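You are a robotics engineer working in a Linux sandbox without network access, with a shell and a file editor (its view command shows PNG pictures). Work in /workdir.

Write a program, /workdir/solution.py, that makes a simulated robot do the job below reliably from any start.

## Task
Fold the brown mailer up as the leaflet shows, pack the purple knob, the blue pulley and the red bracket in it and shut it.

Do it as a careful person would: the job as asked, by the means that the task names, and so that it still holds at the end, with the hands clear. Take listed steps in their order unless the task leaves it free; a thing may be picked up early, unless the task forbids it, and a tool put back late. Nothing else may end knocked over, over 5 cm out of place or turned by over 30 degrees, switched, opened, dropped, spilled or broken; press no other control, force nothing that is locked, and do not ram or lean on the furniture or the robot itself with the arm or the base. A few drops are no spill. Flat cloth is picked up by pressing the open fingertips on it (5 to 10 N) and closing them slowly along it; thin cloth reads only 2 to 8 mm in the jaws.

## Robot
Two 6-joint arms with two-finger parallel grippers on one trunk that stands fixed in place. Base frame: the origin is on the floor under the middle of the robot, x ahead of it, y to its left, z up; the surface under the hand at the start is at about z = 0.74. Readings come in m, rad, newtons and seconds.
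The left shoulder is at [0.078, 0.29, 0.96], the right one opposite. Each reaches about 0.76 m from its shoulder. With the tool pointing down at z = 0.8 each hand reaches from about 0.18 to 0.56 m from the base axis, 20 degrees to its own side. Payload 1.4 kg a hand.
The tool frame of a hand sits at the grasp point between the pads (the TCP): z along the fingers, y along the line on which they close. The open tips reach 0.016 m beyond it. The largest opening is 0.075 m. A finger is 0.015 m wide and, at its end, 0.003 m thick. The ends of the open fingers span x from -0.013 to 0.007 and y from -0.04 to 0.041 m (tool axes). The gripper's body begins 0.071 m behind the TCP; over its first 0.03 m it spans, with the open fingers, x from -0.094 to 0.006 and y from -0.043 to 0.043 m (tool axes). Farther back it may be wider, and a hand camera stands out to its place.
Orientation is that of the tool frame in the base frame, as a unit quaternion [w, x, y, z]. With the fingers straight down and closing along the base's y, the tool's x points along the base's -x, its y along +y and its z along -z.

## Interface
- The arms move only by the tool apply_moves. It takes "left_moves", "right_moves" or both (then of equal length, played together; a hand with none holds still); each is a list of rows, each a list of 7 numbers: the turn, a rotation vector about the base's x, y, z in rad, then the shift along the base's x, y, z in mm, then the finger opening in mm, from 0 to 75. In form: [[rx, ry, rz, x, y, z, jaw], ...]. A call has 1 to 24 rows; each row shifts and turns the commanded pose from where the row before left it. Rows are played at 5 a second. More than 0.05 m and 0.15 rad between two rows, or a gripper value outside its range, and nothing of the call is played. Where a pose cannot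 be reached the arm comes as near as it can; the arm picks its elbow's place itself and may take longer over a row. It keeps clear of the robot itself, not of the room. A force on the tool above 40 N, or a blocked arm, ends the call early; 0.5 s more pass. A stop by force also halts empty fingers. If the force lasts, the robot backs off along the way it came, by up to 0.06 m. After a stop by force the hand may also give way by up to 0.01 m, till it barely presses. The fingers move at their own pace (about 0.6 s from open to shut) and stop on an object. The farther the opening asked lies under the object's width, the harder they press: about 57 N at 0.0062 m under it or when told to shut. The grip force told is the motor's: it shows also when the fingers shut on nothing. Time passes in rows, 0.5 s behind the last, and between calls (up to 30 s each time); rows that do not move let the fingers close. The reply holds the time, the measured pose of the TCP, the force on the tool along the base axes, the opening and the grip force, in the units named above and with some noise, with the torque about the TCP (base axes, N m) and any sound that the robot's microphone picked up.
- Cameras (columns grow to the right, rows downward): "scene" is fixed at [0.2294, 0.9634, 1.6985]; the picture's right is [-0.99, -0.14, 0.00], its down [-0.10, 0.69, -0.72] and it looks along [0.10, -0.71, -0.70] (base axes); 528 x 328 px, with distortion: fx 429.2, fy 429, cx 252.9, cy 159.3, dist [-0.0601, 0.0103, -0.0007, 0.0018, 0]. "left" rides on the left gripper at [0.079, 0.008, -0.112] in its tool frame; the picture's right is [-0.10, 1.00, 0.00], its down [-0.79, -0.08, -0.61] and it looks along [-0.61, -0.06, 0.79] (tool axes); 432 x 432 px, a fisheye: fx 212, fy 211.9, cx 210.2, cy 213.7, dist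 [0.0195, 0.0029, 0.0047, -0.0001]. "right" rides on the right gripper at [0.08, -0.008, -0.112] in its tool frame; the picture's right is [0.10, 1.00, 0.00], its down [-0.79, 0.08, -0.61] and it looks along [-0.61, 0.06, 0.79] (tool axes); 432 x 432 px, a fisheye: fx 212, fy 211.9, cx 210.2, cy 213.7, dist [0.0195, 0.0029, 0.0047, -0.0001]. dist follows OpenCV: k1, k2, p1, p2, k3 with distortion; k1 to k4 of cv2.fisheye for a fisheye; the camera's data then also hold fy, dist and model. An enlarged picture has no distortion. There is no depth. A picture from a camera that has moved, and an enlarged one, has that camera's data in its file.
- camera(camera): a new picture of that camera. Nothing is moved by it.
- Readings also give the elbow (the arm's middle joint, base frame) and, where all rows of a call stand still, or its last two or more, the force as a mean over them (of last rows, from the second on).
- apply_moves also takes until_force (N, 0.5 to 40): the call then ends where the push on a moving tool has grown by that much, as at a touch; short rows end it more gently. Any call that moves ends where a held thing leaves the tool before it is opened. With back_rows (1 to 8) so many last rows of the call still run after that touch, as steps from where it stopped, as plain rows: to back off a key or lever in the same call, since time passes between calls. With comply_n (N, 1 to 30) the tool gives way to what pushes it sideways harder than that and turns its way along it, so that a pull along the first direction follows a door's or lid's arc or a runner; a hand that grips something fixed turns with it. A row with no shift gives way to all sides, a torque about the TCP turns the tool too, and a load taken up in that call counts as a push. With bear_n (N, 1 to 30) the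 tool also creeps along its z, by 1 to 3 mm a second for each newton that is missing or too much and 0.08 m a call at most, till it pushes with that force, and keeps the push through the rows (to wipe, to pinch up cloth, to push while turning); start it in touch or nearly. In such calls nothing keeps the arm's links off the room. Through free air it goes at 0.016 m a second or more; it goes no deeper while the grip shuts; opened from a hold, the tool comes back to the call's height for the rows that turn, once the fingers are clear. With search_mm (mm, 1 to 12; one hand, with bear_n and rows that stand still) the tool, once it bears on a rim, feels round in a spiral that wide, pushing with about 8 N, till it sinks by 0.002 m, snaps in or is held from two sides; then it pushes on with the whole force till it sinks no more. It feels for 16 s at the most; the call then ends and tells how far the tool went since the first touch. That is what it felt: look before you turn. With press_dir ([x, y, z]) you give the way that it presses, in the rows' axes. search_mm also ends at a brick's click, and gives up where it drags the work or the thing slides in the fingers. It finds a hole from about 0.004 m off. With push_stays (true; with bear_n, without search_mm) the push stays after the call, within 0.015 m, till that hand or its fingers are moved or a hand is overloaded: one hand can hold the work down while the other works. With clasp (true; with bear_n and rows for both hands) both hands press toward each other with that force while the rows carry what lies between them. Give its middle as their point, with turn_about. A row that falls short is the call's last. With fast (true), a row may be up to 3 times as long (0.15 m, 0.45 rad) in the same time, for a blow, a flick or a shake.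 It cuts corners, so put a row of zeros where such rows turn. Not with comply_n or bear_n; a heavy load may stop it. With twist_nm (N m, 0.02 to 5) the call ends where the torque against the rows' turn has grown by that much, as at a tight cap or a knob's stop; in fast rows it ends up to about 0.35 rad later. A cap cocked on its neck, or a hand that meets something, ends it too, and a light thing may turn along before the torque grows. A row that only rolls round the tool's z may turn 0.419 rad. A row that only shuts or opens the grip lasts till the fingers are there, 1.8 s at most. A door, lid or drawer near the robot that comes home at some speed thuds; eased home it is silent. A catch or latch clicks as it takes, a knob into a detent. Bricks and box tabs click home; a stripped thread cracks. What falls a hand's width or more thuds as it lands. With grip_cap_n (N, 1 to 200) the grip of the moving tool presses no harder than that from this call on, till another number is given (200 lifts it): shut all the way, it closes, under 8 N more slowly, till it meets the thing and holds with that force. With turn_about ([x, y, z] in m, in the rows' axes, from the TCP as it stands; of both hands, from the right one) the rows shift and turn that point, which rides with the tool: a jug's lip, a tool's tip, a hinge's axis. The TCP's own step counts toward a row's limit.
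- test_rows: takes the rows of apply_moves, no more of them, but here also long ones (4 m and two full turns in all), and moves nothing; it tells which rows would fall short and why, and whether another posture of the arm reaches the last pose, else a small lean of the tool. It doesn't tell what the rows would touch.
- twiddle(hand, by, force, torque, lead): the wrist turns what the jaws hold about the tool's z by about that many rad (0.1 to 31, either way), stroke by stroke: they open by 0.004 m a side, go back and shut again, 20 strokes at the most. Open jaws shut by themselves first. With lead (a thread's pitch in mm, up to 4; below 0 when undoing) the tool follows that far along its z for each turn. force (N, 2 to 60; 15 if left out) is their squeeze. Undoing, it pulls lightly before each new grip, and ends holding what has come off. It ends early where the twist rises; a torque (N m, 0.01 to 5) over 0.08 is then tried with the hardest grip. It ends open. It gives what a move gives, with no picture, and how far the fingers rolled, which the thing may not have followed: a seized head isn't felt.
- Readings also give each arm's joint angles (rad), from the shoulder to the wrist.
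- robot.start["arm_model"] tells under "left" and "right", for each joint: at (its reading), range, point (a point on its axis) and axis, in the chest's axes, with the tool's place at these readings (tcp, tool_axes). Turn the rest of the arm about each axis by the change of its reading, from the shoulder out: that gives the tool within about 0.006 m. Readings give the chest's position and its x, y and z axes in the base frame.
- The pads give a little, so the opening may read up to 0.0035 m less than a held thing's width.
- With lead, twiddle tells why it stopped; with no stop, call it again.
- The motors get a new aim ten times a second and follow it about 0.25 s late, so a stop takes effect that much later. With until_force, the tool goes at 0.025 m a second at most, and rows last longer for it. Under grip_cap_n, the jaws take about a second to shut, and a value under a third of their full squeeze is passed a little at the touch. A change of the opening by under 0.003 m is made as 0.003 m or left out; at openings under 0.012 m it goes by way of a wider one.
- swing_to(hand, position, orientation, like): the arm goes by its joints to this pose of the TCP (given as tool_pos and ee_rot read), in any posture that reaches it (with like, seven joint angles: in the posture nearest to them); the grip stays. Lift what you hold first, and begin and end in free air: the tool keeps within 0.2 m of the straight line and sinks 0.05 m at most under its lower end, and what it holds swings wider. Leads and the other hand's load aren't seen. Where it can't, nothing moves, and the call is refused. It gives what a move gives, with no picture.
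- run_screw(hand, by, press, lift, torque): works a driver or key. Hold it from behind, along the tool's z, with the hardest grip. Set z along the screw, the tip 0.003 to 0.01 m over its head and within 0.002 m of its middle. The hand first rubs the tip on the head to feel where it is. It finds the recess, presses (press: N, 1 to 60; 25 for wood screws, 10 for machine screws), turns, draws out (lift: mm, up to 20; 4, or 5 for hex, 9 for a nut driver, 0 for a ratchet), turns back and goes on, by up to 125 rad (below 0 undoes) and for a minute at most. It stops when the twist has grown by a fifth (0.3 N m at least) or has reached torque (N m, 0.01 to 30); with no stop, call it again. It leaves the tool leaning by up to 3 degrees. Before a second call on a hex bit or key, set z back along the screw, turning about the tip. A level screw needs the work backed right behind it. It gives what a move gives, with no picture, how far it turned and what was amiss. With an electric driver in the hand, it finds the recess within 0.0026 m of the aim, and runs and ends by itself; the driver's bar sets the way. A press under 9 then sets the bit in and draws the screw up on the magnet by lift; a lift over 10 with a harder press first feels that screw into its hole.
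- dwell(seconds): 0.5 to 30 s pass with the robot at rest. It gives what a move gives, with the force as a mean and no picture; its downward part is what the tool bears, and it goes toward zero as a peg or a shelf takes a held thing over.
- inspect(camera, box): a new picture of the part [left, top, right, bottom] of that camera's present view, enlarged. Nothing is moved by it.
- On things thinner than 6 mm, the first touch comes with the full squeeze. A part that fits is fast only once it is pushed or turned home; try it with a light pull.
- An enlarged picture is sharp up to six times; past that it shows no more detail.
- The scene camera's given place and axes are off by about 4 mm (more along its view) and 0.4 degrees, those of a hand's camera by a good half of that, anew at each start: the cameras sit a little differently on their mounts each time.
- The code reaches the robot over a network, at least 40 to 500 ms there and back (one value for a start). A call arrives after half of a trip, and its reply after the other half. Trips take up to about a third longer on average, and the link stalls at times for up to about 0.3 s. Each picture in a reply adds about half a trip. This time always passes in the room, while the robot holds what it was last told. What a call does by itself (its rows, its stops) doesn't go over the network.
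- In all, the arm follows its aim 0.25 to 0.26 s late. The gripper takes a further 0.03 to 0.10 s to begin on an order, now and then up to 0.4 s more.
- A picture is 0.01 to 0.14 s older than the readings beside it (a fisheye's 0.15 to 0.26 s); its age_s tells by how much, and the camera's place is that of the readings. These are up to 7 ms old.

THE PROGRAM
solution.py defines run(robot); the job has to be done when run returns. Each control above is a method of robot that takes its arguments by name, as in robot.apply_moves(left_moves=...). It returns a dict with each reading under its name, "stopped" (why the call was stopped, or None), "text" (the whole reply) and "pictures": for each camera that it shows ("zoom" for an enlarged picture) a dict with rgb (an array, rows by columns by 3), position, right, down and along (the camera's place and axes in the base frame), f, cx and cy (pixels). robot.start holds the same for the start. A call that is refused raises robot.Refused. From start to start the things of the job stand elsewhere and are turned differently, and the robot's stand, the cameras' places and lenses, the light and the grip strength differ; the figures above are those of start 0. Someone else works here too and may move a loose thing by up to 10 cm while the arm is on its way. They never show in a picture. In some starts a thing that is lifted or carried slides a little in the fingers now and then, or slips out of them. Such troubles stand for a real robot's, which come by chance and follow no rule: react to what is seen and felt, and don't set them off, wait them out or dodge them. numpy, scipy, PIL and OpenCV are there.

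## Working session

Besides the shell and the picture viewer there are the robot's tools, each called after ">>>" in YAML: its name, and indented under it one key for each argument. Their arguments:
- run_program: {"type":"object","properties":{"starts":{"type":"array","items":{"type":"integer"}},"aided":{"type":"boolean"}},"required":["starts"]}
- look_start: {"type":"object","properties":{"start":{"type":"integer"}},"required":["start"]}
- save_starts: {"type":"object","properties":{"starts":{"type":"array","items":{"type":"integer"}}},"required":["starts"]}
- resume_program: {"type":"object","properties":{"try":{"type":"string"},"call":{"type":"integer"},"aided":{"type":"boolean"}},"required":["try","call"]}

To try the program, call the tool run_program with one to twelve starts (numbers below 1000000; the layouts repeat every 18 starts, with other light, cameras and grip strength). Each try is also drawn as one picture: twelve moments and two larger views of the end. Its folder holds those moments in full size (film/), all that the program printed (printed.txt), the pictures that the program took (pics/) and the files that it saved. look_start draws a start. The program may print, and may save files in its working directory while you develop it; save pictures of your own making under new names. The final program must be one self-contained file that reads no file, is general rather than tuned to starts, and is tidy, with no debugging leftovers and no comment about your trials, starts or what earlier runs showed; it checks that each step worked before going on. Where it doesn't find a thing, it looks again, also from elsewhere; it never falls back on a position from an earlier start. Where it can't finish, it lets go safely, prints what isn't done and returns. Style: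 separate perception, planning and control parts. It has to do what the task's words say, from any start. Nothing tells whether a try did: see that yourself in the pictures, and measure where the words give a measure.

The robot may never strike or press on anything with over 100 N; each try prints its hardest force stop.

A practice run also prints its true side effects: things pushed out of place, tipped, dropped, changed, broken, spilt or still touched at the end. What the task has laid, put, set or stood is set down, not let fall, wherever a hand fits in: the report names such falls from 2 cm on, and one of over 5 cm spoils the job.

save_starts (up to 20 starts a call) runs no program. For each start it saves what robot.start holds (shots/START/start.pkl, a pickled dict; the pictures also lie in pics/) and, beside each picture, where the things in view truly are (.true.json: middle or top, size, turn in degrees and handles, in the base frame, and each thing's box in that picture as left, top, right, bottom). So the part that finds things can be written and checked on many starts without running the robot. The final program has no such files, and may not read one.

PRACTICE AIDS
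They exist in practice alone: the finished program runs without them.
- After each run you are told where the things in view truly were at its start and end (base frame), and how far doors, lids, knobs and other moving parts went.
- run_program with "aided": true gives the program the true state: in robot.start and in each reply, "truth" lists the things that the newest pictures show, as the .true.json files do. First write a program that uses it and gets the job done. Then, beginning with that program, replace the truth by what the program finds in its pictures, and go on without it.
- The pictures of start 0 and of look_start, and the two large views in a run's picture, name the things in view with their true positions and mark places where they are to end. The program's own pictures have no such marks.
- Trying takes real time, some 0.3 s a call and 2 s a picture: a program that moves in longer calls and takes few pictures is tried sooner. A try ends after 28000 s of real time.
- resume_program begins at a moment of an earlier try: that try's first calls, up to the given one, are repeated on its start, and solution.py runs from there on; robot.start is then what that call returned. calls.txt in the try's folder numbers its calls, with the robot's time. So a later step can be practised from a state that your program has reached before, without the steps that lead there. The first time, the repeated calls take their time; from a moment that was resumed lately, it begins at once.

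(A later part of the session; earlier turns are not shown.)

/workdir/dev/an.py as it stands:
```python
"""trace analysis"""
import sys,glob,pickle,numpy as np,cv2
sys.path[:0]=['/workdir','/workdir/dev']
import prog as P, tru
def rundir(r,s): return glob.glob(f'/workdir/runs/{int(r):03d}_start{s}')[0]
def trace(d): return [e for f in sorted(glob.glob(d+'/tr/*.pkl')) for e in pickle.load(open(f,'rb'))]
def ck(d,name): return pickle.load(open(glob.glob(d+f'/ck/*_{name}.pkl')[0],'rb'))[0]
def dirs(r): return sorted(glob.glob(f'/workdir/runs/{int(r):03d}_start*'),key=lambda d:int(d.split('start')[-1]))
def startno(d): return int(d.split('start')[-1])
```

```bash
cd /workdir && ls dev/ && ls runs | tail -30 && sed -n '/^def cage_pose/,/^class /p' src/5_planning.py && sed -n '/^def behind/,/^def /p' src/5_planning.py && sed -n '/^class Reach/,/^class /p' src/5_planning.py
```

```text
__pycache__
an.py
armov.py
bel.py
benches.pkl
body.py
brk.py
build.py
cal1.py
cal2.py
cands.py
cast.py
ctl.py
dry.py
dry2.py
dryall.py
ears.py
ed.py
exp_lid.py
fast.py
forces.py
fr.py
fx.py
geo.py
gp.py
grip.py
har.py
j5.py
jumps.py
l15.py
lead.py
leads.py
leads2.py
lids.py
lk.py
mapv.py
mont.py
montage.py
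moved.py
mv.py
o_ear.py
o_lid.py
o_lid2.py
opt.py
ov.py
pc.py
places.py
plan.py
plot.py
pnp.py
prog_076.py
prog_081.py
pt.py
q1.py
rec.py
rect0.py
relook.py
replay.py
rolls.py
sab.py
st2.py
st3.py
st4.py
st5.py
st6.py
steps.py
sv.py
svp.py
t12.py
t12b.py
t12c.py
tags.py
topv.py
tri.py
tru.py
076_start889613
077_start281749
078_start281749
079_start281749
080_start281749
081_start177401
081_start189854
081_start22273
081_start400620
081_start455041
081_start533036
081_start536523
081_start566752
081_start598641
081_start628812
081_start660019
081_start986244
082_start0
083_start200
083_start201
083_start203
083_start205
083_start206
083_start207
083_start210
083_start213
083_start215
083_start400620
083_start536523
083_start986244
def cage_pose(back, lid, tuck, lean_u, depth, jaw=None):
    """The tool with one fingertip on the tuck flap, so far from its crease, and the other finger on the lid."""
    folds = {"back": back, "lid": lid, "tuck": tuck}
    turn = square_attitude(-90, lean_u, 26)
    across = turn[:, 1] * np.sign(turn[0, 1])
    fingertip = transform(panel_pose("tuck", folds), [TUCK_U + depth, -10, 0])
    if jaw is None:
        frame = panel_pose("lid", folds)
        to_corner = transform(frame, [240, -10, 0]) - fingertip
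        jaw = float(np.clip(max(to_corner @ frame[:3, 2] / (across @ frame[:3, 2]), to_corner @ across), 8, 74))
    return make_pose(turn, fingertip + across * jaw / 2 - turn @ PAD_MIDDLE), jaw


def pressing(hand, frame, u, v, turn, force):
    """The aims above a spot of the mailer, close over it, on it and pressing it; the attitude is in base axes."""
    reach = Reach(hand, shift(*transform(Reach(hand, frame).frame, (u, v, 0))))
    return [reach.tip((0, 0, 30), turn), reach.tip((0, 0, 9), turn, step=11), reach.tip((0, 0, CARD), turn, step=3.5),
            reach.tip((0, 0, CARD), turn, push=down(force))]


def pressing_lid(hand, frame):
    return pressing(hand, frame, 165, 24, attitude(0, -18, 22), 19)


def pressing_floor(hand, frame):
    """The way of holding the floor down that fits between the trunk and the rising lid."""
    return pressing(hand, frame, max(-30, 268 - frame[0, 3]), 0, attitude(-90, -12, 30), 13)


def highest_back(helper, frame):
    """How far the back wall can rise before the lid meets the motor that stands out of the helper's wrist."""
    _, points, axes = helper.kinematics.chain(helper.joints)
    u, _, z = transform(inverse(frame) @ helper.arm.base, points[4] + np.outer((46, -46), axes[4])).T
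    to_motor = np.degrees(np.arctan2(z, u - BACK_U)).min()
    return 92 if to_motor > 95 else to_motor - 13


@dataclass(frozen=True)
class Grasp:
def behind(panel, folds, spot, turn, jaw=0, finger=0, gap=0):
    """The tool whose finger touches a panel's outer face, with the fingertip over a spot of the panel."""
    frame = panel_pose(panel, folds)
    tool = make_pose(turn, transform(frame, [*spot, 0]) - turn @ (PAD_MIDDLE + [0, finger * jaw / 2, 0]))
    points = transform(inverse(frame) @ tool, finger_points(jaw, finger))
    depth = points[in_polygon(points, PANELS[panel].outline), 2].max()
    return shift(*(-(depth + gap) * frame[:3, 2])) @ tool


def tilt(angle):
class Reach:
    """Makes aims for one hand from poses in a frame, as the left hand sees it."""

    def __init__(self, hand, frame):
        self.mirror = np.eye(4) if hand.side > 0 else MIRROR
        self.frame = frame @ self.mirror

    def vector(self, vector):
        return self.frame[:3, :3] @ np.asarray(vector, float)

    def local(self, pose):
        return inverse(self.frame) @ pose @ self.mirror

    def pose(self, tool, jaw=0, push=NO_PUSH, step=14):
        return Aim(self.frame @ tool @ self.mirror, jaw, self.vector(push), step)

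    def tip(self, point, turn, jaw=0, finger=0, push=NO_PUSH, step=30):
        return self.pose(tip_pose(point, turn, jaw, finger), jaw, push, step)

    def beside(self, aim, offset, step=30):
        return Aim(shift(*self.vector(offset)) @ aim.pose, aim.jaw, step=step)


class WingGrip:
```

```bash
cd /workdir && cat src/4_control.py
```

```text
# ======================================================================================
# Control
# ======================================================================================

NO_PUSH = (0.0, 0.0, 0.0)
ROWS_PER_CALL = 24
FULL_GRIP = 200

# What a hand grips, the opening that it read and, for a part, the tool's height while it stands on the table.
Hold = namedtuple("Hold", "thing width height")
# The joints at an aim, the way in which they last turned and how far beyond them they are sent.
Order = namedtuple("Order", "joints travel lead jaw")


def down(force):
    return np.array([0.0, 0.0, -force])


@dataclass(frozen=True)
class Aim:
    """A true pose of the tool, its opening, the force that its tip exerts and the mm per row on the way there."""
    pose: np.ndarray
    jaw: float = 0.0
    push: np.ndarray = field(default_factory=lambda: np.zeros(3))
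    step: float = 30.0

    def but(self, **changes):
        return replace(self, **changes)

    def eased(self):
        return replace(self, push=np.zeros(3))

    def backed_off(self, distance, step=25):
        return Aim(self.pose @ shift(z=-distance), self.jaw, step=step)

    def rows_to(self, goal):
        needs = (np.linalg.norm(goal.pose[:3, 3] - self.pose[:3, 3]) / goal.step,
                 np.linalg.norm(turn_between(self.pose, goal.pose)) / 0.11,
                 np.linalg.norm(goal.push - self.push) / 6, abs(goal.jaw - self.jaw) / 25)
        return max(1, int(np.ceil(max(needs))))

    def towards(self, goal, share):
        return Aim(blend(self.pose, goal.pose, share), self.jaw + share * (goal.jaw - self.jaw),
                   self.push + share * (goal.push - self.push), goal.step)


def read_pose(reply, name):
    w, *axis = reply[name + "_ee_rot"]
    turn = unit(axis) * 2 * np.arctan2(np.linalg.norm(axis), w)
    return make_pose(rotation(turn), 1000 * np.array(reply[name + "_tool_pos"]))


class Hand:
    """One arm's readings and aims. Its joints are springs with friction, so the order lies beyond the aim."""

    STIFFNESS = np.array([80, 80, 80, 10, 10, 10.0])
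    FRICTION_LAG = np.radians([0.35, 0.8, 0.8, 0.6, 0.45, 0.45])
    LONGEST_LEAD = 115.0  # beyond this the robot takes the arm to be blocked

    def __init__(self, name, start):
        self.name = name
        self.side = 1 if name == "left" else -1
        self.kinematics = Kinematics(start["arm_model"][name], 1000 * np.array(start["chest position"]))
        self.arm = Arm(self.kinematics, inverse(read_pose(start, name)) @ given_pose(start["pictures"][name]))
        self.gains = grey_gains(start["pictures"][name])
        self.hold = None
        self.astray = False
        self.read(start)
        self.commanded = self.read_pose
        self.rest_here(self.width)

    def own(self, panel):
        """The name of this hand's panel of a pair."""
        return panel if self.side > 0 else panel + "_r"

    def own_folds(self, **angles):
        return {self.own(crease): angle for crease, angle in angles.items()}

    def read(self, reply):
        self.read_pose = read_pose(reply, self.name)
        self.joints = self.kinematics.solve(self.read_pose, np.array(reply[self.name + "_joint angles"])[Kinematics.JOINTS])[0]
        self.width = 1000 * reply[self.name + "_grip_width"]

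    def rest_here(self, jaw):
        self.aim = Aim(self.tool(), min(jaw, 75.0))
        self.order = Order(self.joints, np.zeros(6), np.zeros(6), self.aim.jaw)

    def tool(self):
        return self.arm.tool(self.joints)

    def tip_error(self):
        return transform(self.tool(), [0, 0, TIP]) - transform(self.aim.pose, [0, 0, TIP])

    def is_caught(self):
        """Whether something keeps the fingertips well away from their aim."""
        return np.linalg.norm(self.tip_error()) > 16

    def learn(self, camera_pose):
        misses = self.arm.learn(self.joints, camera_pose)
        self.aim = self.aim.but(pose=self.arm.tool(self.order.joints))
        return misses

    def orders(self, path):
        joints = settled = self.order.joints
        travel, orders = self.order.travel, []
        for aim in path:
            joints, miss, _ = self.arm.solve(aim.pose, joints)
            if miss > (3 if aim.step < 30 else 30):
                raise Setback(f"the {self.name} arm cannot reach its aim")
            turning = np.abs(joints - settled) > np.radians(0.12)
            travel = np.where(turning, np.sign(joints - settled), 0.8 * travel)
            settled = np.where(turning, joints, settled)
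            jacobian = self.kinematics.tip_jacobian(joints)
            spring = aim.push @ jacobian / 1000 / self.STIFFNESS
            spring *= min(1, self.LONGEST_LEAD / max(np.linalg.norm(jacobian @ spring), 1))
            orders.append(Order(joints, travel, self.FRICTION_LAG * travel + spring, aim.jaw))
        return orders

    def command(self, order):
        return self.kinematics.forward(np.clip(order.joints + order.lead, *self.kinematics.limits.T))

    def rows(self, orders, clipped=True):
        """The rows that give these orders, and the commanded pose after each."""
        rows, poses, now = [], [], self.commanded
        for order in orders:
            pose = self.command(order)
            turn, step = turn_between(now, pose), pose[:3, 3] - now[:3, 3]
            share = 1 / max(1, np.linalg.norm(turn) / 0.148, np.linalg.norm(step) / 49.5) if clipped else 1
            now = make_pose(rotation(share * turn) @ now[:3, :3], now[:3, 3] + share * step)
            rows.append([float(number) for number in (*(share * turn), *(share * step), np.clip(order.jaw, 0, 75))])
            poses.append(now)
        return rows, poses


class Driver:
    """Plays aims on the robot and takes its pictures."""

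    def __init__(self, robot):
        self.robot = robot
        self.hands = (Hand("left", robot.start), Hand("right", robot.start))
        self.grip = FULL_GRIP
        self.clicks = 0
        self.progress = 0.0  # the share of the last move that was played

    def move(self, aims, wait=0, grip=FULL_GRIP):
        """Leads each hand through its list of aims; lists of equal length keep in step. Then waits some rows.

        A lighter grip holds only for the hands that have aims.
        """
        paths = self._paths(aims, wait)
        length, done, restarts, self.progress = len(next(iter(paths.values()))), 0, 0, 0.0
        orders = {hand: hand.orders(paths[hand]) if hand in paths else [hand.order] * length
                  for hand in (self.hands if grip == FULL_GRIP else paths)}
        while done < length:
            done, stop = self._play(orders, done, grip)
            self.progress = done / length
            for hand, sequence in orders.items():
                hand.order = sequence[done - 1]
            for hand, path in paths.items():
                hand.aim = path[done - 1]
            if stop:
                self._after_stop(stop, restarts)
                restarts += 1
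                done = min(done, length - 1)
            self._check_holds()

    def is_clear(self, hand, aims):
        """Whether the robot finds this way within its reach and clear of its own body."""
        try:
            orders = hand.orders(self._paths({hand: aims}, 0)[hand])
        except Setback:
            return False
        stride = -(-len(orders) // ROWS_PER_CALL)
        rows = hand.rows(orders[::-stride][::-1], clipped=False)[0]
        return "fall short" not in self.robot.test_rows(**{hand.name + "_moves": rows})["text"]

    def dwell(self, seconds):
        self._read(self.robot.dwell(seconds=seconds))
        self._check_holds()

    def restate(self, hand):
        """After a stop the robot's command is known only roughly; a swing to it, in free air, sets it exactly."""
        turn = rotation_vector(hand.commanded)
        angle = np.linalg.norm(turn)
        self._read(self.robot.swing_to(hand=hand.name, position=(hand.commanded[:3, 3] / 1000).tolist(),
                                       orientation=np.r_[np.cos(angle / 2), np.sin(angle / 2) * unit(turn)].tolist(),
                                       like=np.insert(hand.joints, 2, 0).tolist()))
        hand.astray = False

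    def picture(self, hand):
        """A picture from a hand's camera, at the camera's true pose."""
        return Picture(self.robot.camera(camera=hand.name)["pictures"][hand.name], hand.arm.camera(hand.joints), hand.gains)

    def scene_picture(self):
        return Picture(self.robot.camera(camera="scene")["pictures"]["scene"])

    @staticmethod
    def _paths(aims, wait):
        counts = {hand: [start.rows_to(goal) for start, goal in zip([hand.aim] + goals, goals)]
                  for hand, goals in aims.items()}
        if len({len(goals) for goals in aims.values()}) == 1:
            counts = dict.fromkeys(aims, np.max(list(counts.values()), 0))
        paths = {hand: [start.towards(goal, (row + 1) / count)
                        for start, goal, count in zip([hand.aim] + goals, goals, counts[hand]) for row in range(count)]
                 for hand, goals in aims.items()}
        length = max(map(len, paths.values())) + wait
        return {hand: path + path[-1:] * (length - len(path)) for hand, path in paths.items()}

    def _plan(self, orders, start):
        """Each hand's rows and poses for one call. Where the leads would seem to be out of reach, the pushes are eased."""
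        for _ in range(5):
            plans = {hand: hand.rows(sequence[start:start + ROWS_PER_CALL]) for hand, sequence in orders.items()}
            moves = {hand.name + "_moves": rows for hand, (rows, _) in plans.items()}
            verdict = self.robot.test_rows(**moves)["text"]
            shortfall = re.search(r"fall short: rows? (\d+)", verdict)
            if not shortfall:
                break
            first = start + max(int(shortfall.group(1)) - 2, 0)
            for sequence in orders.values():
                sequence[first:] = [order._replace(lead=0.75 * order.lead) for order in sequence[first:]]
        if "would meet" in verdict:
            raise Setback("an arm would meet the robot or the other arm")
        return moves, {hand: poses for hand, (_, poses) in plans.items()}

    def _play(self, orders, start, grip):
        """Plays one call; returns how many of the orders are done, and why the call ended early if it did."""
        moves, poses = self._plan(orders, start)
        reply = self.robot.apply_moves(**moves, **({} if grip == self.grip else {"grip_cap_n": grip}))
        self.grip = grip
        self._read(reply)
        stop = reply["stopped"] or "; ".join(re.findall(r"\w+ hand out of reach.*", reply["text"]))
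        row = re.search(r"row (\d+)", stop)
        played = int(row.group(1)) if row else len(next(iter(poses.values())))
        for hand in self.hands:
            if reply["stopped"] or hand.name + " hand out of reach" in stop:
                hand.commanded, hand.astray = hand.read_pose, True
            elif hand in poses:
                hand.commanded = poses[hand][played - 1]
        return start + played, stop

    def _read(self, reply):
        for hand in self.hands:
            hand.read(reply)
        self.clicks += str(reply.get("heard", "")).count("click")

    def _after_stop(self, stop, restarts):
        """A move goes on after a row that fell short, and after card has sprung away from closing jaws."""
        if restarts >= 4 or not re.search("out of reach|left the tool", stop):
            for hand in self.hands:
                hand.rest_here(hand.aim.jaw)
            raise Setback(stop)

    def _check_holds(self):
        for hand in self.hands:
            if hand.hold and hand.width < hand.hold.width / 2:
                hand.hold = None
                raise Setback(f"the {hand.name} hand lost its hold")
```

```bash
cd /workdir && sed -n '/^class Lid/,/^# ====/p' dev/prog_076.py | sed -n '/def on_lid/,$p'; grep -n "def bend_tuck" -A18 dev/prog_076.py; cat dev/pt.py | head -60; cat dev/har.py
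```

```text
    def on_lid(self, angle, force=0, jaw=62, lean=0, gap=0):
        folds = {"back": self.bench.box["back"], "lid": angle}
        tool = behind("lid", folds, (LID_U + 84, -10), square_attitude(-90, lean, 26), jaw, 1, gap)
        return self.bench.reach(self.helper).pose(tool, jaw, down(force), 8)

    def lower(self):
        """Leads the tuck flap in behind the front wall, bent no farther than it needs: its spring keeps the lid shut."""
        bench, hand = self.bench, self.helper
        reach, back, lid, tuck = bench.reach(hand), bench.box["back"], bench.box["lid"], bench.box["tuck"]

        def cage(lid_angle, tuck_angle, lean, depth, force=0, jaw=None):
            tool, jaw = cage_pose(back, lid_angle, tuck_angle, lean, depth, jaw)
            return reach.pose(tool, jaw, down(force), 10)

        def force(lid_angle):
            """A crease that has been bent before yields lightly as far as it was bent."""
            return np.interp(lid_angle, [14, 60], [7, 3]) * (1 if lid < 8 else ramp(lid_angle, lid, 2.2 * lid))

        first = cage(lid, tuck, 0, 24, jaw=32)
        bench.move({self.hand: [bench.reach(self.hand).pose(viewing((-110, 380, 220), (20, 0, 80)), step=40)],
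                    hand: [reach.beside(first, (-110, 60, 20)), reach.beside(first, (-60, 10, 35)), reach.beside(first, (0, 0, 25))]})
        bench.move({hand: [first, cage(lid + 2, 100, 0, 25, force(lid + 2), 32), cage(lid + 5, self.HELD_TUCK, 0, 30, force(lid + 5))]},
                   tuck=self.HELD_TUCK + 8)
        closing = [cage(angle, self.HELD_TUCK, lean, 30, force(angle)) for angle, lean
                   in ((14, 0), (24, -2), (36, -8), (48, -16), (60, -24), (70, -30), (76, -33)) if angle > min(lid + 5, 70)]
        bench.move({hand: closing}, wait=2, lid=72)
        if hand.tip_error()[2] > 12:
            bench.move({hand: [aim.eased() for aim in closing[::-1]] + [first, reach.beside(first, (0, 0, 25))]}, lid=20, tuck=85)
            self.bent -= {"wing", "wing_r"}
            raise Setback("a wing has met the top of its wall")
        bench.move({hand: [self.on_lid(76, 3, 50, -18), self.on_lid(77, 4)]}, lid=77, tuck=100)

    def press_home(self, seconds):
        bench, hand = self.bench, self.helper
        bench.move({hand: [self.on_lid(83, 5), self.on_lid(90, 6), self.on_lid(91, 14)]}, lid=91, tuck=92)
        bench.driver.dwell(seconds)
        bench.move({hand: [self.on_lid(91), self.on_lid(91, gap=50)]})
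        bench.look_out(bench.hands)
        if bench.box["lid"] < 85.5:
            raise Setback("the lid does not stay shut")

    def close(self):
        bench = self.bench
        if bench.box["lid"] < 70:
            self.bend_flaps()
            self.lower()
            self.press_home(10)
        else:
            bench.move({self.helper: [self.on_lid(bench.box["lid"], gap=50).but(step=30), self.on_lid(bench.box["lid"])]})
            self.press_home(30)
# ======================================================================================
2197:    def bend_tuck(self, hand):
2198-        bench, reach = self.bench, self.bench.reach(hand)
2199-
2200-        def push(angle, force=0, jaw=50, gap=0):
2201-            folds = {**self.stance(), "tuck": angle}
2202-            turn = square_attitude(np.interp(angle, [0, 90], [80, 74]), np.interp(angle, [0, 20, 50], [10, 8, 0]),
2203-                                   np.interp(angle, [0, 40, 90, 130], [40, 34, 20, 18]))
2204-            tool = behind("tuck", folds, (TUCK_U + 44, 18), turn, jaw, 1, gap)
2205-            return reach.pose(tool, jaw, force * panel_pose("tuck", folds)[:3, 2], 12)
2206-
2207-        first, last = push(0, gap=14), push(70)
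2208-        bench.move({hand: [reach.beside(first, (-90, 110, 30)), reach.beside(first, (0, 110, 30)), first.but(step=25)]})
2209-        self.bend(hand, [push(0), push(8, 4.5), push(18, 6), push(30, 6), push(44, 6), push(58, 6), push(72, 6), push(86, 5.5),
2210-                         push(100, 5), push(114, 4.5, 44), push(126, 4, 38)], wait=2, tuck=126)
2211-        bench.driver.dwell(6)
2212-        self.bend(hand, [push(110, 2, 44), push(90, 1), last, reach.beside(last, (0, 90, 20))], tuck=76)
2213-
2214-    def bend_wing(self, hand):
2215-        bench, reach = self.bench, self.bench.reach(hand)
"""print a trace: pt.py RUN START [from_call] [to_call] [creases,comma]"""
import sys,numpy as np
sys.path.insert(0,'/workdir/dev')
import an,tru; P=an.P
SHORT={'front':'F','back':'B','lid':'L','tuck':'T','wing':'w','wing_r':'wR','outer':'o','outer_r':'oR','top':'t','top_r':'tR','inner':'i','inner_r':'iR','front_ear':'fe','front_ear_r':'feR','back_ear':'be','back_ear_r':'beR'}
def truths(d,tr=None):
    """yield (entry, merged truth, true box)"""
    merged={}
    for e in (tr or an.trace(d)):
        tb=None
        if e.get('truth'):
            fresh={t['name']:t for t in e['truth']}; merged={**merged,**fresh}
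            if e['kind']!='raw' and 'brown mailer' in merged:
                try: tb=tru.true_box(P,merged,fresh)
                except Exception as x: tb=None
        yield e,merged,tb
def show(d,a=0,b=9999,only=None):
    last={}
    for e,m,tb in truths(d):
        if not a<=e['call']<=b: continue
        if e['kind']=='note': print('   #',e['call'],e['text'][:230]); continue
        if e['kind']=='raw': continue
        bel=P.Box(*e['box']); s=f"{e['call']} {e['t']:.0f}s {'LOOK ' if e['kind']=='look' else ''}{e['tag']}"
        if tb is not None:
            s+=f" T({tb.pose[0,3]:.0f},{tb.pose[1,3]:.0f},{P.heading(tb.pose):.0f}) d[{tru.fmt(tru.diff(P,tb,bel))}]"
            for k in SHORT:
                v=tb[k]
                if (only and SHORT[k] in only) or abs(v-last.get(k,0))>2.5 or (e['kind']=='look' and abs(v-bel[k])>5):
                    s+=f" {SHORT[k]}{v:.0f}"+(f"/{bel[k]:.0f}" if abs(v-bel[k])>3 else ''); last[k]=v
        if e['kind']=='look' and e['fit']: s+=f" fit {e['fit'][0]} {e['fit'][1]:.2f}"
        if e['kind']=='move':
            for n,h in e['hands'].items():
                if n in e['moved'] or h['hold']:
                    er=P.transform(h['tool'],[0,0,16])-P.transform(h['aim'],[0,0,16]); rot=np.degrees(np.linalg.norm(P.turn_between(h['tool'],h['aim'])))
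                    s+=f" |{n[0].upper()} e{tru.fmt(bel.pose[:3,:3].T@er)} r{rot:.0f} w{h['width']:.1f}"
        print(s)
if __name__=='__main__':
    A=sys.argv; show(an.rundir(A[1],A[2]),int(A[3]) if len(A)>3 else 0,int(A[4]) if len(A)>4 else 9999,A[5].split(',') if len(A)>5 else None)
"""dev harness: runs prog.py's Job with a trace and checkpoints"""
import sys,os,pickle,time,traceback,numpy as np
sys.path[:0]=['/workdir','/workdir/dev']
import prog as P
TRACE=[]; S=dict(calls=0,t=0,chunk=0,truth=None,reply=None)
class Spy:
    def __init__(s,robot): s._r=robot; s.start=robot.start; s.Refused=robot.Refused
    def __getattr__(s,name):
        f=getattr(s._r,name)
        def call(**kw):
            S['calls']+=1; n=S['calls']
            if n<=S.get('upto',0):
                name0,kw0,r=pickle.load(open(f"{S['from']}/rec/{n:04d}.pkl",'rb'))
                assert name0==name,(n,name0,name)
                for k in kw:
                    if k.endswith('_moves') and name=='apply_moves' and (np.shape(kw[k])!=np.shape(kw0.get(k)) or np.abs(np.subtract(kw[k],kw0[k])).max()>0.3): print('replay differs at',n,where())
                kw=kw0
                if isinstance(r,str): record(n,name,kw,r); raise s.Refused(r)
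            else:
                try: r=f(**kw)
                except s.Refused as e: record(n,name,kw,str(e)); note(name,'REFUSED',e); raise
            record(n,name,kw,r)
            if 't' in r: S['t']=r['t']; S['reply']=r
            if 'truth' in r: S['truth']=r['truth']
            if name=='camera': TRACE.append(dict(kind='raw',call=S['calls'],camera=kw['camera'],data=r['pictures'][kw['camera']],truth=r.get('truth')))
            if name!='camera' and (r.get('stopped') or r.get('heard') or 'fall short' in r['text']):
                note(name,'stop',r.get('stopped'),'heard',r.get('heard'),r['text'][:400] if name=='test_rows' else '')
            return r
        return call
def record(n,name,kw,r):
    os.makedirs('rec',exist_ok=True)
    pickle.dump((name,kw,r if name=='camera' or isinstance(r,str) else {k:v for k,v in r.items() if k!='pictures'}),open(f'rec/{n:04d}.pkl','wb'))
def where():
    f=sys._getframe(2)
    while f.f_code.co_name in('move','bend','release','look_out','look','_look','_move'): f=f.f_back
    return f'{f.f_code.co_name}:{f.f_lineno}'
def note(*a): TRACE.append(dict(kind='note',call=S['calls'],t=S['t'],text=' '.join(map(str,a))))
def snap(kind,tag,b,**kw):
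    r=S['reply'] or {}
    TRACE.append(dict(kind=kind,tag=tag,call=S['calls'],t=S['t'],cpu=time.process_time(),box=(b.box.pose,dict(b.box.folds)),parts=dict(b.parts),truth=S['truth'],
        hands={h.name:dict(tool=h.tool(),aim=h.aim.pose,jaw=h.aim.jaw,push=h.aim.push,width=h.width,hold=h.hold and h.hold.thing,joints=h.joints,camera=h.arm.camera(h.joints),force=r.get(h.name+'_wrist_force')) for h in b.hands},**kw))
_move0,_look0=P.Bench.move,P.Bench.look
def _move(b,aims,*a,**k):
    tag=where()
    try: _move0(b,aims,*a,**k)
    finally: snap('move',tag,b,moved=[h.name for h in aims])
def _look(b,hands,*a,**k):
    tag=where(); guess=(b.box.pose,dict(b.box.folds))
    try: return _look0(b,hands,*a,**k)
    finally: snap('look',tag,b,guess=guess,eyes=[h.name for h in hands],fit=S.pop('fit',None))
_refit0=P.refit_box
def _refit(*a,**k):
    s=_refit0(*a,**k); f=(s.hits,s.agreement,a[2],{k:12 if k in a[4] else 5 for k in a[3]}); S['fit']=max(f,S.get('fit',f),key=lambda t:t[0]*t[1]); return s
P.Bench.move,P.Bench.look,P.refit_box=_move,_look,_refit
def flush():
    if TRACE: os.makedirs('tr',exist_ok=True); pickle.dump(TRACE,open(f"tr/{S['calls']:04d}.pkl",'wb')); TRACE.clear()
def checkpoint(job,name):
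    d=job.bench.driver; r=d.robot; d.robot=None; os.makedirs('ck',exist_ok=True)
    pickle.dump((job,S['calls']),open(f"ck/{S['calls']:04d}_{name}.pkl",'wb')); d.robot=r; flush()
def go(robot,ck=None,until=None,fix=None,attempts=None,at=None):
    """at=(RUN,START,CALL): replay from the last checkpoint before CALL with recorded replies, then go on live"""
    spy=Spy(robot)
    import glob,shutil
    if at:
        d=glob.glob(f'/workdir/runs/{at[0]:03d}_*start{at[1]}')[0]; S['from']=d; S['upto']=at[2]
        c=max(x for x in glob.glob(d+'/ck/*.pkl') if int(os.path.basename(x)[:4])<=at[2]); ck=c[len('/workdir/runs/'):]
        os.makedirs('ck',exist_ok=True); shutil.copy(c,'ck/')
    if ck:
        job,S['calls']=pickle.load(open(glob.glob(f'/workdir/runs/{ck}*')[0],'rb')); job.bench.driver.robot=spy
        if fix: fix(job)
    else: job=P.Job(spy)
    if attempts: P.Job.ATTEMPTS=attempts
    attempt0,recover0=P.Job.attempt,P.Job.recover
    class Halt(Exception): pass
    def attempt(self,name,step):
        ok=attempt0(self,name,step); note('STEP',name,ok); snap('step',name,self.bench)
        if ok:
            self.done+=1; checkpoint(self,step.__name__); self.done-=1
        if step.__name__==until: raise Halt
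        return ok
    def recover(self):
        note('SETBACK',repr(sys.exc_info()[1])); flush(); return recover0(self)
    P.Job.attempt,P.Job.recover=attempt,recover
    try: job.run()
    except Halt: pass
    except Exception: note('CRASH',traceback.format_exc()); print(traceback.format_exc()[-500:])
    finally: flush(); print('t',S['t'],'calls',S['calls'],'cpu',round(time.process_time()))
```

```bash
cd /workdir && sed -n '/^class Bench/,/^class Survey/p' src/6_bench.py
```

```text
class Bench:
    """The robot at its work, and what it believes of the mailer and the parts."""

    def __init__(self, robot):
        self.driver = Driver(robot)
        self.hands = self.driver.hands
        self.box = Box(on_table(325, 50))
        self.parts = {}
        self.mat = TableMap()
        self.unsure, self.settled, self.farthest = set(), set(), {}

    def other(self, hand):
        return self.hands[hand.side > 0]

    def reach(self, hand):
        return Reach(hand, self.box.pose)

    def move(self, aims, wait=0, pose=None, grip=FULL_GRIP, **folds):
        """Moves the hands; the mailer is expected to take this pose and these folds."""
        self.unsure.update(folds)
        try:
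            self.driver.move(aims, wait, grip)
        except Setback:
            if pose is not None:
                self.expect(blend(self.box.pose, pose, self.driver.progress))
            raise
        self.expect(pose, **folds)

    def expect(self, pose=None, **folds):
        self.box = Box(self.box.pose if pose is None else pose, {**self.box.folds, **folds})
        self.unsure.update(folds)
        self.farthest.update({crease: max(angle, self.farthest.get(crease, 0)) for crease, angle in folds.items()})

    def settle(self, **folds):
        """These creases are locked and need no more looking at."""
        self.expect(**folds)
        self.settled.update(folds)

    def confirm_hold(self, hand, thing, widths):
        if not widths[0] < hand.width < widths[1]:
            raise Setback(f"the {hand.name} hand missed the {thing}: it closed to {hand.width:.1f} mm")
        hand.hold = Hold(thing, hand.width, hand.tool()[2, 3] if thing in self.parts else None)

    def release(self, hand, jaw=30, distance=60):
        hand.hold = None
        opened = hand.aim.eased().but(jaw=jaw)
        self.move({hand: [hand.aim.eased(), opened, opened, opened.backed_off(distance)]})

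    def withdraw(self):
        """Lowers what the hands hold to the table, lets go and draws both hands back."""
        def drop(hand):
            if hand.hold is None:
                return 0
            if hand.hold.height:
                return hand.aim.pose[2, 3] - hand.hold.height
            return min(transform(self.box.pose, (u, 0, 0))[2] for u in (-BACK_U, BACK_U)) - TABLE

        lowered = {hand: Aim(shift(z=-max(0, drop(hand))) @ hand.aim.pose, hand.aim.jaw, step=10) for hand in self.hands}
        opened = {hand: aim.but(jaw=np.clip(hand.width + 12, 30, 75)) for hand, aim in lowered.items()}
        holders = [hand for hand in self.hands if hand.hold]
        for hand in holders:
            hand.hold = None
        for group in ([hand for hand in self.hands if hand not in holders], holders):
            if group:
                self.move({hand: [lowered[hand], opened[hand], opened[hand], opened[hand].backed_off(70)] for hand in group})

    def come_forward(self, hand):
        """A hand that is behind the raised lid goes round its wing."""
        reach = Reach(hand, laid_flat(self.box.pose))
        u, v, z = reach.local(hand.aim.pose)[:3, 3]
        if u > 30 and self.box["back"] > 25:
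            aside = reach.beside(hand.aim, (0, max(0, 270 - v), max(0, 150 - z)))
            self.move({hand: [aside, reach.beside(beside_box(hand, self.box.pose, aside.jaw), (0, 25, 45))]})

    def take_stock(self):
        """With no hand on it, the card may have sprung back by over a third, and slid."""
        loose = [crease for crease in self.farthest if crease not in self.settled]
        self.expect(**{crease: min(self.box[crease], 90) for crease in loose})
        sprung = self.box.folded(**{crease: min(self.box[crease], max(0.62 * (self.farthest[crease] - 11), 0)) for crease in loose})
        for hand in self.hands:
            self.come_forward(hand)
        self.look_out(self.hands, others=[sprung, sprung.placed(sprung.pose @ shift(x=22))])

    def look(self, hands, spread=ON_TABLE, others=()):
        """Takes pictures from where these hands are and fits the mailer to them, from the belief and from other guesses."""
        pictures = [self.driver.picture(hand) for hand in hands]
        guesses = [box.placed(laid_flat(box.pose)) if spread == ON_TABLE else box for box in (self.box, *others)]
        held = {"front" for hand in self.hands if hand.hold and hand.hold.thing == "front wall"}
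        creases = [crease for crease in PANELS if crease in self.box.folds and crease not in self.settled | held]
        sighting = max((refit_box(pictures, guess, spread, creases, [crease for crease in creases if crease in self.unsure])
                        for guess in guesses), key=merit_of)
        if not convincing(sighting):
            raise Setback("the mailer is not to be made out")
        self.box, self.unsure = sighting.box, set()
        if spread == ON_TABLE:
            self.box = self.box.placed(laid_flat(self.box.pose))

    def look_out(self, hands, view=LOOKOUT, others=()):
        """Looks at the mailer from above its sides."""
        self.move({hand: [Reach(hand, within_reach(self.box.pose)).pose(view, hand.aim.jaw, step=40)] for hand in hands}, wait=1)
        for hand in hands:
            if hand.astray or np.linalg.norm(hand.tip_error()) > 8:
                self.driver.restate(hand)
        self.look(hands, others=others)


class Survey:
```

```bash
cd /workdir && for s in 400620 210 986244 536523 213; do echo "== $s"; python3 dev/pt.py 83 $s 0 9999 L,T,w,wR,B 2>/dev/null | awk '/lower|press_home|SETBACK|close/' | cut -c1-230 | head -14; done
```

```text
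== 400620
453 764s lower:2310 T(362,-16,5) d[-2,-9,0,0,0,0] B90 L0 T68/74 w86 wR94 |L e0,0,2 r0 w32.2 |R e-6,-2,-5 r1 w0.0
455 770s lower:2315 T(362,-16,5) d[-2,-9,0,0,0,0] B91 L82/72 T96/115 w89/85 wR94 |L e-9,6,-9 r2 w40.1
457 773s lower:2320 T(362,-16,5) d[-2,-9,0,0,0,0] B91 L82/77 T96/100 w89/85 wR94 |L e-4,10,-10 r3 w62.2 |R e-3,0,1 r0 w0.0
459 775s press_home:2325 T(362,-16,5) d[-2,-9,0,0,0,0] B91 L91 T88/92 w89/85 wR94 |L e-4,10,-6 r3 w61.9
462 794s press_home:2327 T(362,-17,5) d[-2,-10,0,0,0,0] B91 L91 T88/92 w89/85 wR94 |L e1,0,1 r0 w62.2
464 798s press_home:2328 T(362,-17,5) d[-2,-10,0,0,0,0] B91 L91 T88/92 w89/85 wR94 |L e-3,1,-1 r0 w62.2 |R e-2,1,2 r0 w0.0
466 798s LOOK press_home:2328 T(362,-17,5) d[-1,-9,0,0,0,0] B91 L91 T88 w89/85 wR94 fit 461 0.86
== 210
456 823s lower:2310 T(375,-19,4) d[3,-12,0,0,0,0] B90 L-0 T68 w91 wR92 |L e-1,2,-2 r1 w32.3 |R e-4,-3,-6 r1 w0.0
458 829s lower:2315 T(375,-19,4) d[3,-12,0,0,0,0] B91 L80/72 T98/115 w91 wR92 |L e-9,5,-4 r2 w40.5
460 832s lower:2320 T(375,-19,4) d[3,-12,0,0,0,0] B91 L80/77 T98 w91 wR92 |L e-1,8,-8 r2 w62.0 |R e2,-2,0 r1 w0.0
462 834s press_home:2325 T(375,-19,4) d[3,-11,0,0,0,0] B91 L91 T88/92 w91 wR92 |L e-3,9,-5 r2 w61.8
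465 854s press_home:2327 T(375,-19,4) d[3,-11,0,0,0,0] B91 L91 T88/92 w91 wR92 |L e2,1,2 r1 w62.0
467 858s press_home:2328 T(375,-19,4) d[3,-12,0,0,0,0] B91 L91 T88/92 w91 wR92 |L e-1,1,1 r0 w62.0 |R e-4,-1,-5 r0 w0.0
469 858s LOOK press_home:2328 T(375,-19,4) d[4,-13,0,0,0,0] B91 L91 T88 w91 wR92 fit 453 0.87
== 986244
465 671s lower:2310 T(366,29,4) d[-4,-5,0,0,0,0] B90 L-0 T69 w91 wR95 |L e0,3,1 r0 w32.3 |R e-7,-3,-6 r2 w0.0
469 678s lower:2315 T(366,29,4) d[-4,-5,0,0,0,0] B91 L79/72 T103/115 w91 wR95 |L e-6,4,-4 r2 w40.8
471 680s lower:2320 T(366,29,4) d[-4,-5,0,0,0,0] B91 L79 T99 w91 wR95 |L e1,10,-7 r2 w61.9 |R e0,1,1 r0 w0.0
473 682s press_home:2325 T(366,29,4) d[-4,-4,0,0,0,0] B91 L91 T89/92 w91 wR95 |L e1,10,-6 r2 w61.5
476 700s press_home:2327 T(365,29,4) d[-4,-4,0,0,0,0] B91 L91 T88/92 w91 wR95 |L e2,3,0 r1 w61.9
478 704s press_home:2328 T(366,29,4) d[-4,-4,0,0,0,0] B91 L91 T88/92 w91 wR95 |L e1,3,-3 r1 w61.9 |R e0,0,1 r0 w0.0
480 704s LOOK press_home:2328 T(366,29,4) d[-2,-6,0,0,0,0] B91 L91 T88 w91 wR95 fit 463 0.87
== 536523
528 818s lower:2310 T(375,37,5) d[13,-11,0,0,0,0] B91 L2 T66 w92 wR92 |L e-3,-3,0 r0 w32.3 |R e-35,-36,-47 r13 w0.0
530 823s lower:2315 T(390,39,5) d[28,-10,0,0,0,0] B91 L83/72 T72/115 w92 wR92 |L e-6,4,-8 r2 w39.7
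532 826s lower:2320 T(388,39,5) d[26,-10,0,0,0,0] B91 L80/77 T67/100 w92 wR92 |L e0,4,-7 r2 w62.4 |R e2,-2,-1 r0 w0.0
534 828s press_home:2325 T(387,39,5) d[26,-9,0,0,0,0] B91 L87/91 T43/92 w92 wR92 |L e-1,5,0 r2 w62.1
537 846s press_home:2327 T(386,39,5) d[24,-10,0,0,0,0] B91 L60/91 T52/92 w92 wR92 |L e2,-1,0 r1 w62.4
539 850s press_home:2328 T(386,39,5) d[24,-10,0,0,0,0] B91 L55/91 T52/92 w92 wR92 |L e-3,-1,0 r0 w62.4 |R e2,0,1 r1 w0.0
541 850s LOOK press_home:2328 T(386,39,5) d[16,-13,0,0,0,0] B91 L55 T52/60 w92 wR92 fit 240 0.88
   # 541 SETBACK Setback('the lid does not stay shut')
553 866s lower:2310 T(386,39,5) d[15,-11,0,0,0,0] B91 L55 T52 w92/89 wR92 |L e-2,-1,0 r0 w31.7 |R e-4,-4,-7 r1 w0.0
555 870s lower:2315 T(387,39,5) d[15,-12,0,0,0,0] B91 L85/72 T65/115 w92/89 wR92 |L e-13,3,1 r3 w39.0
557 872s lower:2320 T(387,39,5) d[15,-11,0,0,0,0] B91 L80/77 T65/100 w92/89 wR92 |L e-3,4,-8 r1 w62.1 |R e0,-2,-1 r0 w0.0
559 874s press_home:2325 T(386,40,5) d[15,-11,0,0,0,0] B91 L87/91 T44/92 w92/89 wR92 |L e-3,4,0 r2 w61.8
562 893s press_home:2327 T(385,39,5) d[14,-11,0,0,0,0] B91 L58/91 T52/92 w92/89 wR92 |L e0,-1,0 r1 w62.1
564 896s press_home:2328 T(385,39,5) d[14,-11,0,0,0,0] B91 L55/91 T52/92 w92/89 wR92 |L e-5,0,-3 r1 w62.1 |R e1,0,-1 r0 w0.0
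== 213
   # 166 SETBACK Setback('the mailer is not to be made out')
507 847s lower:2310 T(371,50,4) d[4,-1,0,0,0,0] B90 L0 T65 w89 wR93 |L e0,1,2 r0 w32.4 |R e-36,-38,-49 r13 w0.0
509 853s lower:2315 T(386,53,4) d[19,2,0,0,0,0] B91 L82/72 T74/115 w89 wR93 |L e-6,6,-7 r2 w40.3
511 856s lower:2320 T(385,54,4) d[18,2,0,0,0,0] B91 L79 T66/100 w89 wR93 |L e2,6,-5 r2 w62.3 |R e0,-1,0 r0 w0.0
513 858s press_home:2325 T(383,55,4) d[16,4,0,0,0,0] B91 L87/91 T44/92 w89 wR93 |L e0,8,1 r2 w61.9
516 877s press_home:2327 T(383,54,4) d[16,3,0,0,0,0] B91 L59/91 T52/92 w89 wR93 |L e4,1,2 r1 w61.9
518 881s press_home:2328 T(383,54,4) d[16,3,0,0,0,0] B91 L55/91 T52/92 w89 wR93 |L e-1,1,1 r0 w61.9 |R e2,0,0 r1 w0.0
520 881s LOOK press_home:2328 T(383,54,4) d[8,-8,0,0,0,0] B91 L55/58 T52/64 w89 wR93 fit 280 0.91
   # 520 SETBACK Setback('the lid does not stay shut')
532 899s lower:2310 T(383,54,4) d[8,-6,0,0,0,0] B91 L55 T52/55 w89 wR93/89 |L e1,1,2 r0 w31.7 |R e-4,-4,-6 r1 w0.0
534 903s lower:2315 T(384,54,4) d[9,-6,0,0,0,0] B91 L84/72 T69/115 w89 wR93/89 |L e-12,3,-2 r3 w38.9
536 906s lower:2320 T(383,55,4) d[8,-6,0,0,0,0] B91 L78 T66/100 w89 wR93/89 |L e0,6,-4 r1 w61.9 |R e-3,-1,-4 r1 w0.0
538 908s press_home:2325 T(382,56,3) d[7,-5,0,0,0,0] B91 L87/91 T44/92 w89 wR93/89 |L e-3,8,0 r2 w61.9
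541 927s press_home:2327 T(381,55,4) d[6,-5,0,0,0,0] B91 L57/91 T52/92 w89 wR93/89 |L e3,2,2 r1 w61.9
```

```bash
cd /workdir && for d in runs/076_*; do s=${d#*start}; echo "== $s"; python3 dev/pt.py 76 $s 0 9999 L,T,w,wR,B 2>/dev/null | awk '/lower|press_home|SETBACK|close/' | cut -c1-200 | sed -n '2,4p;7,9p'; done
```

```text
== 237782
478 786s lower:2285 T(393,-79,1) d[15,-24,0,0,0,-2] B91 L8/1 T133 w91 wR94/108 |L e-5,2,-7 r0 w27.1
480 791s lower:2289 T(394,-79,1) d[16,-24,0,0,0,-2] B91 L76/72 T127/130 w91 wR94/108 |L e-2,2,-2 r1 w36.3
482 793s lower:2294 T(393,-79,0) d[16,-23,0,0,0,-3] B91 L75 T101 w91 wR94/108 |L e8,4,-4 r2 w61.7
489 812s press_home:2301 T(392,-78,1) d[14,-22,0,0,0,-2] B91 L91 T89/92 w91 wR94/108 |L e2,2,1 r0 w61.7 |R e-3,1,-5 r0 w0.0
491 812s LOOK press_home:2301 T(392,-78,1) d[16,-25,0,0,0,-3] B91 L91 T89 w91 wR94/108 fit 503 0.91
== 281749
470 709s lower:2285 T(368,-43,-5) d[-3,3,0,0,0,0] B90 L5/0 T142/130 w92 wR91 |R e-2,-2,-12 r1 w26.8
472 714s lower:2289 T(369,-43,-5) d[-2,3,0,0,0,0] B91 L79/72 T126/130 w92 wR91 |R e-3,-1,-4 r1 w36.5
474 716s lower:2294 T(366,-43,-5) d[-5,3,0,0,0,0] B91 L76 T100 w92 wR91 |R e7,-2,-5 r2 w62.3
481 733s press_home:2301 T(365,-42,-5) d[-6,3,0,0,0,0] B91 L88/91 T92 w92 wR91 |L e1,3,-3 r0 w0.0 |R e-4,0,-2 r0 w62.2
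483 733s LOOK press_home:2301 T(365,-42,-5) d[-1,3,0,0,0,0] B91 L88 T92/88 w92 wR91 fit 497 0.92
== 334011
476 662s lower:2285 T(372,-14,3) d[2,-13,0,0,0,0] B91 L9/1 T138/130 w92 wR92 |L e-8,2,-11 r2 w26.9
478 666s lower:2289 T(369,-14,3) d[0,-13,0,0,0,0] B91 L81/72 T128 w92 wR92 |L e-4,2,-7 r1 w35.4
480 668s lower:2294 T(367,-14,4) d[-3,-13,0,0,0,1] B91 L78 T99 w92 wR92 |L e6,2,-6 r1 w61.6
487 685s press_home:2301 T(365,-13,4) d[-5,-12,0,0,0,1] B92 L91 T89/92 w92 wR92 |L e0,-2,-3 r0 w61.6 |R e-2,0,0 r0 w0.0
489 685s LOOK press_home:2301 T(365,-13,4) d[3,-14,0,0,0,0] B92 L91 T89 w92 wR92 fit 529 0.92
== 352130
497 823s lower:2285 T(363,33,2) d[-4,6,0,0,0,0] B91 L12/4 T135/130 w93 wR92 |L e-7,2,-7 r2 w25.7
499 827s lower:2289 T(367,33,2) d[0,6,0,0,0,0] B91 L80/72 T117/130 w93 wR92 |L e-4,2,-5 r2 w35.6
501 830s lower:2294 T(363,33,2) d[-4,6,0,0,0,0] B91 L77 T100 w93 wR92 |L e7,4,-5 r2 w62.4
508 848s press_home:2301 T(360,35,2) d[-7,8,0,0,0,0] B91 L91 T88/92 w93 wR92 |L e0,0,-2 r0 w62.4 |R e0,1,-2 r1 w0.0
510 848s LOOK press_home:2301 T(360,35,2) d[-4,6,0,0,0,0] B91 L91 T88 w93 wR92 fit 543 0.94
== 357327
469 866s lower:2285 T(369,34,-5) d[1,5,0,0,0,0] B91 L7/1 T142/130 w94 wR92 |R e-3,-6,-12 r2 w26.9
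471 871s lower:2289 T(365,36,-5) d[-4,6,0,0,0,0] B91 L77/72 T134/130 w94 wR92 |R e-2,-3,-2 r1 w36.4
473 874s lower:2294 T(364,36,-5) d[-5,6,0,0,0,0] B91 L75 T100 w94 wR92 |R e7,-3,-4 r2 w62.7
480 894s press_home:2301 T(362,36,-5) d[-6,6,0,0,0,0] B91 L91 T89/92 w94 wR92 |L e-2,0,0 r0 w0.0 |R e0,0,2 r1 w62.5
482 894s LOOK press_home:2301 T(362,36,-5) d[1,5,0,0,0,0] B91 L91 T89 w94 wR92 fit 473 0.90
== 438927
493 813s lower:2285 T(379,45,5) d[8,-8,0,0,0,0] B91 L9/1 T131 w88/92 wR93 |L e-7,2,-6 r2 w27.0
495 818s lower:2289 T(381,45,5) d[11,-8,0,0,0,0] B91 L80/72 T114/130 w89/92 wR92 |L e-7,4,-5 r2 w36.0
497 820s lower:2294 T(378,46,5) d[8,-7,0,0,0,0] B91 L79 T98 w89/92 wR92 |L e-1,8,-6 r2 w62.2
504 838s press_home:2301 T(379,45,5) d[8,-7,0,0,0,1] B91 L91 T89/92 w89 wR92 |L e-3,2,-3 r1 w62.2 |R e0,0,-4 r0 w0.0
506 838s LOOK press_home:2301 T(379,45,5) d[9,-8,0,0,0,0] B91 L91 T89 w89 wR92 fit 458 0.91
== 461440
510 728s lower:2285 T(358,54,5) d[-6,9,0,0,0,0] B91 L8/-0 T133 w92 wR92 |L e-8,3,-6 r2 w27.0
512 732s lower:2289 T(360,54,5) d[-4,9,0,0,0,0] B91 L81/72 T118/130 w92 wR92 |L e-7,4,-5 r2 w35.7
514 735s lower:2294 T(353,55,5) d[-10,10,0,0,0,0] B91 L77 T100 w92 wR92 |L e2,5,-4 r2 w61.8
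521 752s press_home:2301 T(352,55,5) d[-12,11,0,0,0,0] B91 L90 T89/92 w92 wR92 |L e-1,0,2 r1 w61.8 |R e-1,1,-1 r1 w0.0
523 752s LOOK press_home:2301 T(352,55,5) d[-5,8,0,0,0,0] B91 L91 T89 w92 wR92 fit 451 0.79
== 495030
479 765s lower:2283 T(363,-14,4) d[-3,14,0,0,0,0] B90 L-0 T76 w92 wR95 |L e-1,3,1 r0 w32.1 |R e-1,1,-1 r1 w0.0
481 767s lower:2285 T(363,-13,4) d[-3,15,0,0,0,0] B91 L8/0 T132 w92 wR95 |L e-8,4,-7 r2 w27.7
483 772s lower:2289 T(367,-13,4) d[1,14,0,0,0,0] B91 L80/72 T112/130 w92 wR95 |L e-6,5,-4 r2 w36.1
490 790s press_home:2300 T(361,-12,4) d[-5,16,0,0,0,0] B91 L91 T89/92 w92 wR95 |L e1,1,2 r0 w61.7
492 792s press_home:2301 T(361,-12,4) d[-5,16,0,0,0,0] B91 L91 T89/92 w92 wR95 |L e0,0,0 r0 w61.7 |R e0,2,-1 r0 w0.0
494 792s LOOK press_home:2301 T(361,-12,4) d[-2,12,0,0,0,0] B91 L91 T89 w92 wR95 fit 478 0.91
== 518722
471 729s lower:2285 T(366,50,-4) d[-5,8,0,0,0,0] B90 L6/-0 T136/130 w96/100 wR86 |R e-4,-4,-9 r2 w27.2
473 733s lower:2289 T(369,51,-4) d[-1,9,0,0,0,0] B91 L80/72 T118/130 w96/100 wR89 |R e-4,-5,-6 r2 w36.0
475 736s lower:2294 T(366,50,-4) d[-4,8,0,0,0,0] B91 L78 T99 w96/100 wR89 |R e4,-7,-6 r2 w61.5
482 754s press_home:2301 T(366,49,-4) d[-4,8,0,0,0,0] B91 L91 T88/92 w96/100 wR89 |L e-4,-4,1 r1 w0.0 |R e0,-1,0 r0 w61.5
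484 754s LOOK press_home:2301 T(366,49,-4) d[-3,9,0,0,0,0] B91 L91 T88 w96/100 wR89 fit 534 0.94
== 548295
497 762s lower:2285 T(382,44,5) d[11,-7,0,0,0,1] B91 L8/1 T134/130 w93 wR94 |L e-7,0,-7 r2 w26.7
499 766s lower:2289 T(382,44,5) d[11,-8,0,0,0,1] B91 L80/72 T126/130 w93 wR94 |L e-4,0,-6 r1 w36.5
501 768s lower:2294 T(379,43,5) d[8,-8,0,0,0,1] B91 L76 T100 w93 wR94 |L e5,0,-5 r1 w62.6
508 786s press_home:2301 T(375,46,5) d[4,-5,0,0,0,1] B91 L91 T89/92 w93 wR94 |L e-1,-2,-2 r0 w62.6 |R e0,0,-2 r0 w0.0
510 786s LOOK press_home:2301 T(375,46,5) d[12,-8,0,0,0,1] B91 L91 T89 w93 wR94 fit 439 0.91
== 64049
471 687s lower:2285 T(373,-56,4) d[-1,-3,0,0,0,0] B91 L9/1 T138/130 w92/105 wR94/104 |L e-8,3,-11 r2 w26.9
473 692s lower:2289 T(370,-56,4) d[-3,-3,0,0,0,0] B91 L80/72 T126/130 w92/105 wR94/104 |L e-6,4,-7 r1 w36.0
475 694s lower:2294 T(366,-56,4) d[-7,-3,0,0,0,0] B91 L77 T99 w91/105 wR94/104 |L e3,6,-7 r2 w61.8
482 711s press_home:2301 T(366,-56,4) d[-7,-3,0,0,0,0] B91 L91 T89/92 w91/105 wR94/104 |L e-1,1,-2 r0 w61.7 |R e-3,1,-2 r1 w0.0
484 711s LOOK press_home:2301 T(366,-56,4) d[0,-4,0,0,0,0] B91 L91/87 T89 w91/104 wR94/104 fit 467 0.90
== 889613
456 856s lower:2285 T(371,-35,-3) d[-1,11,0,0,0,1] B91 L8/0 T132 w96/103 wR92/105 |R e-5,-2,-4 r2 w25.7
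458 861s lower:2289 T(369,-35,-4) d[-3,11,0,0,0,0] B91 L76/72 T134/130 w96/103 wR92/105 |R e0,-3,0 r1 w35.6
460 864s lower:2294 T(367,-35,-4) d[-5,11,0,0,0,0] B91 L73/77 T102 w96/103 wR92/105 |R e8,-2,-1 r2 w61.7
467 884s press_home:2301 T(365,-35,-4) d[-7,10,0,0,0,0] B91 L91 T89/92 w96/103 wR92/105 |L e0,0,-2 r1 w0.0 |R e-2,0,-1 r1 w61.7
469 884s LOOK press_home:2301 T(365,-35,-4) d[0,11,0,0,0,0] B91 L91/88 T89 w96/103 wR92/105 fit 484 0.88
```

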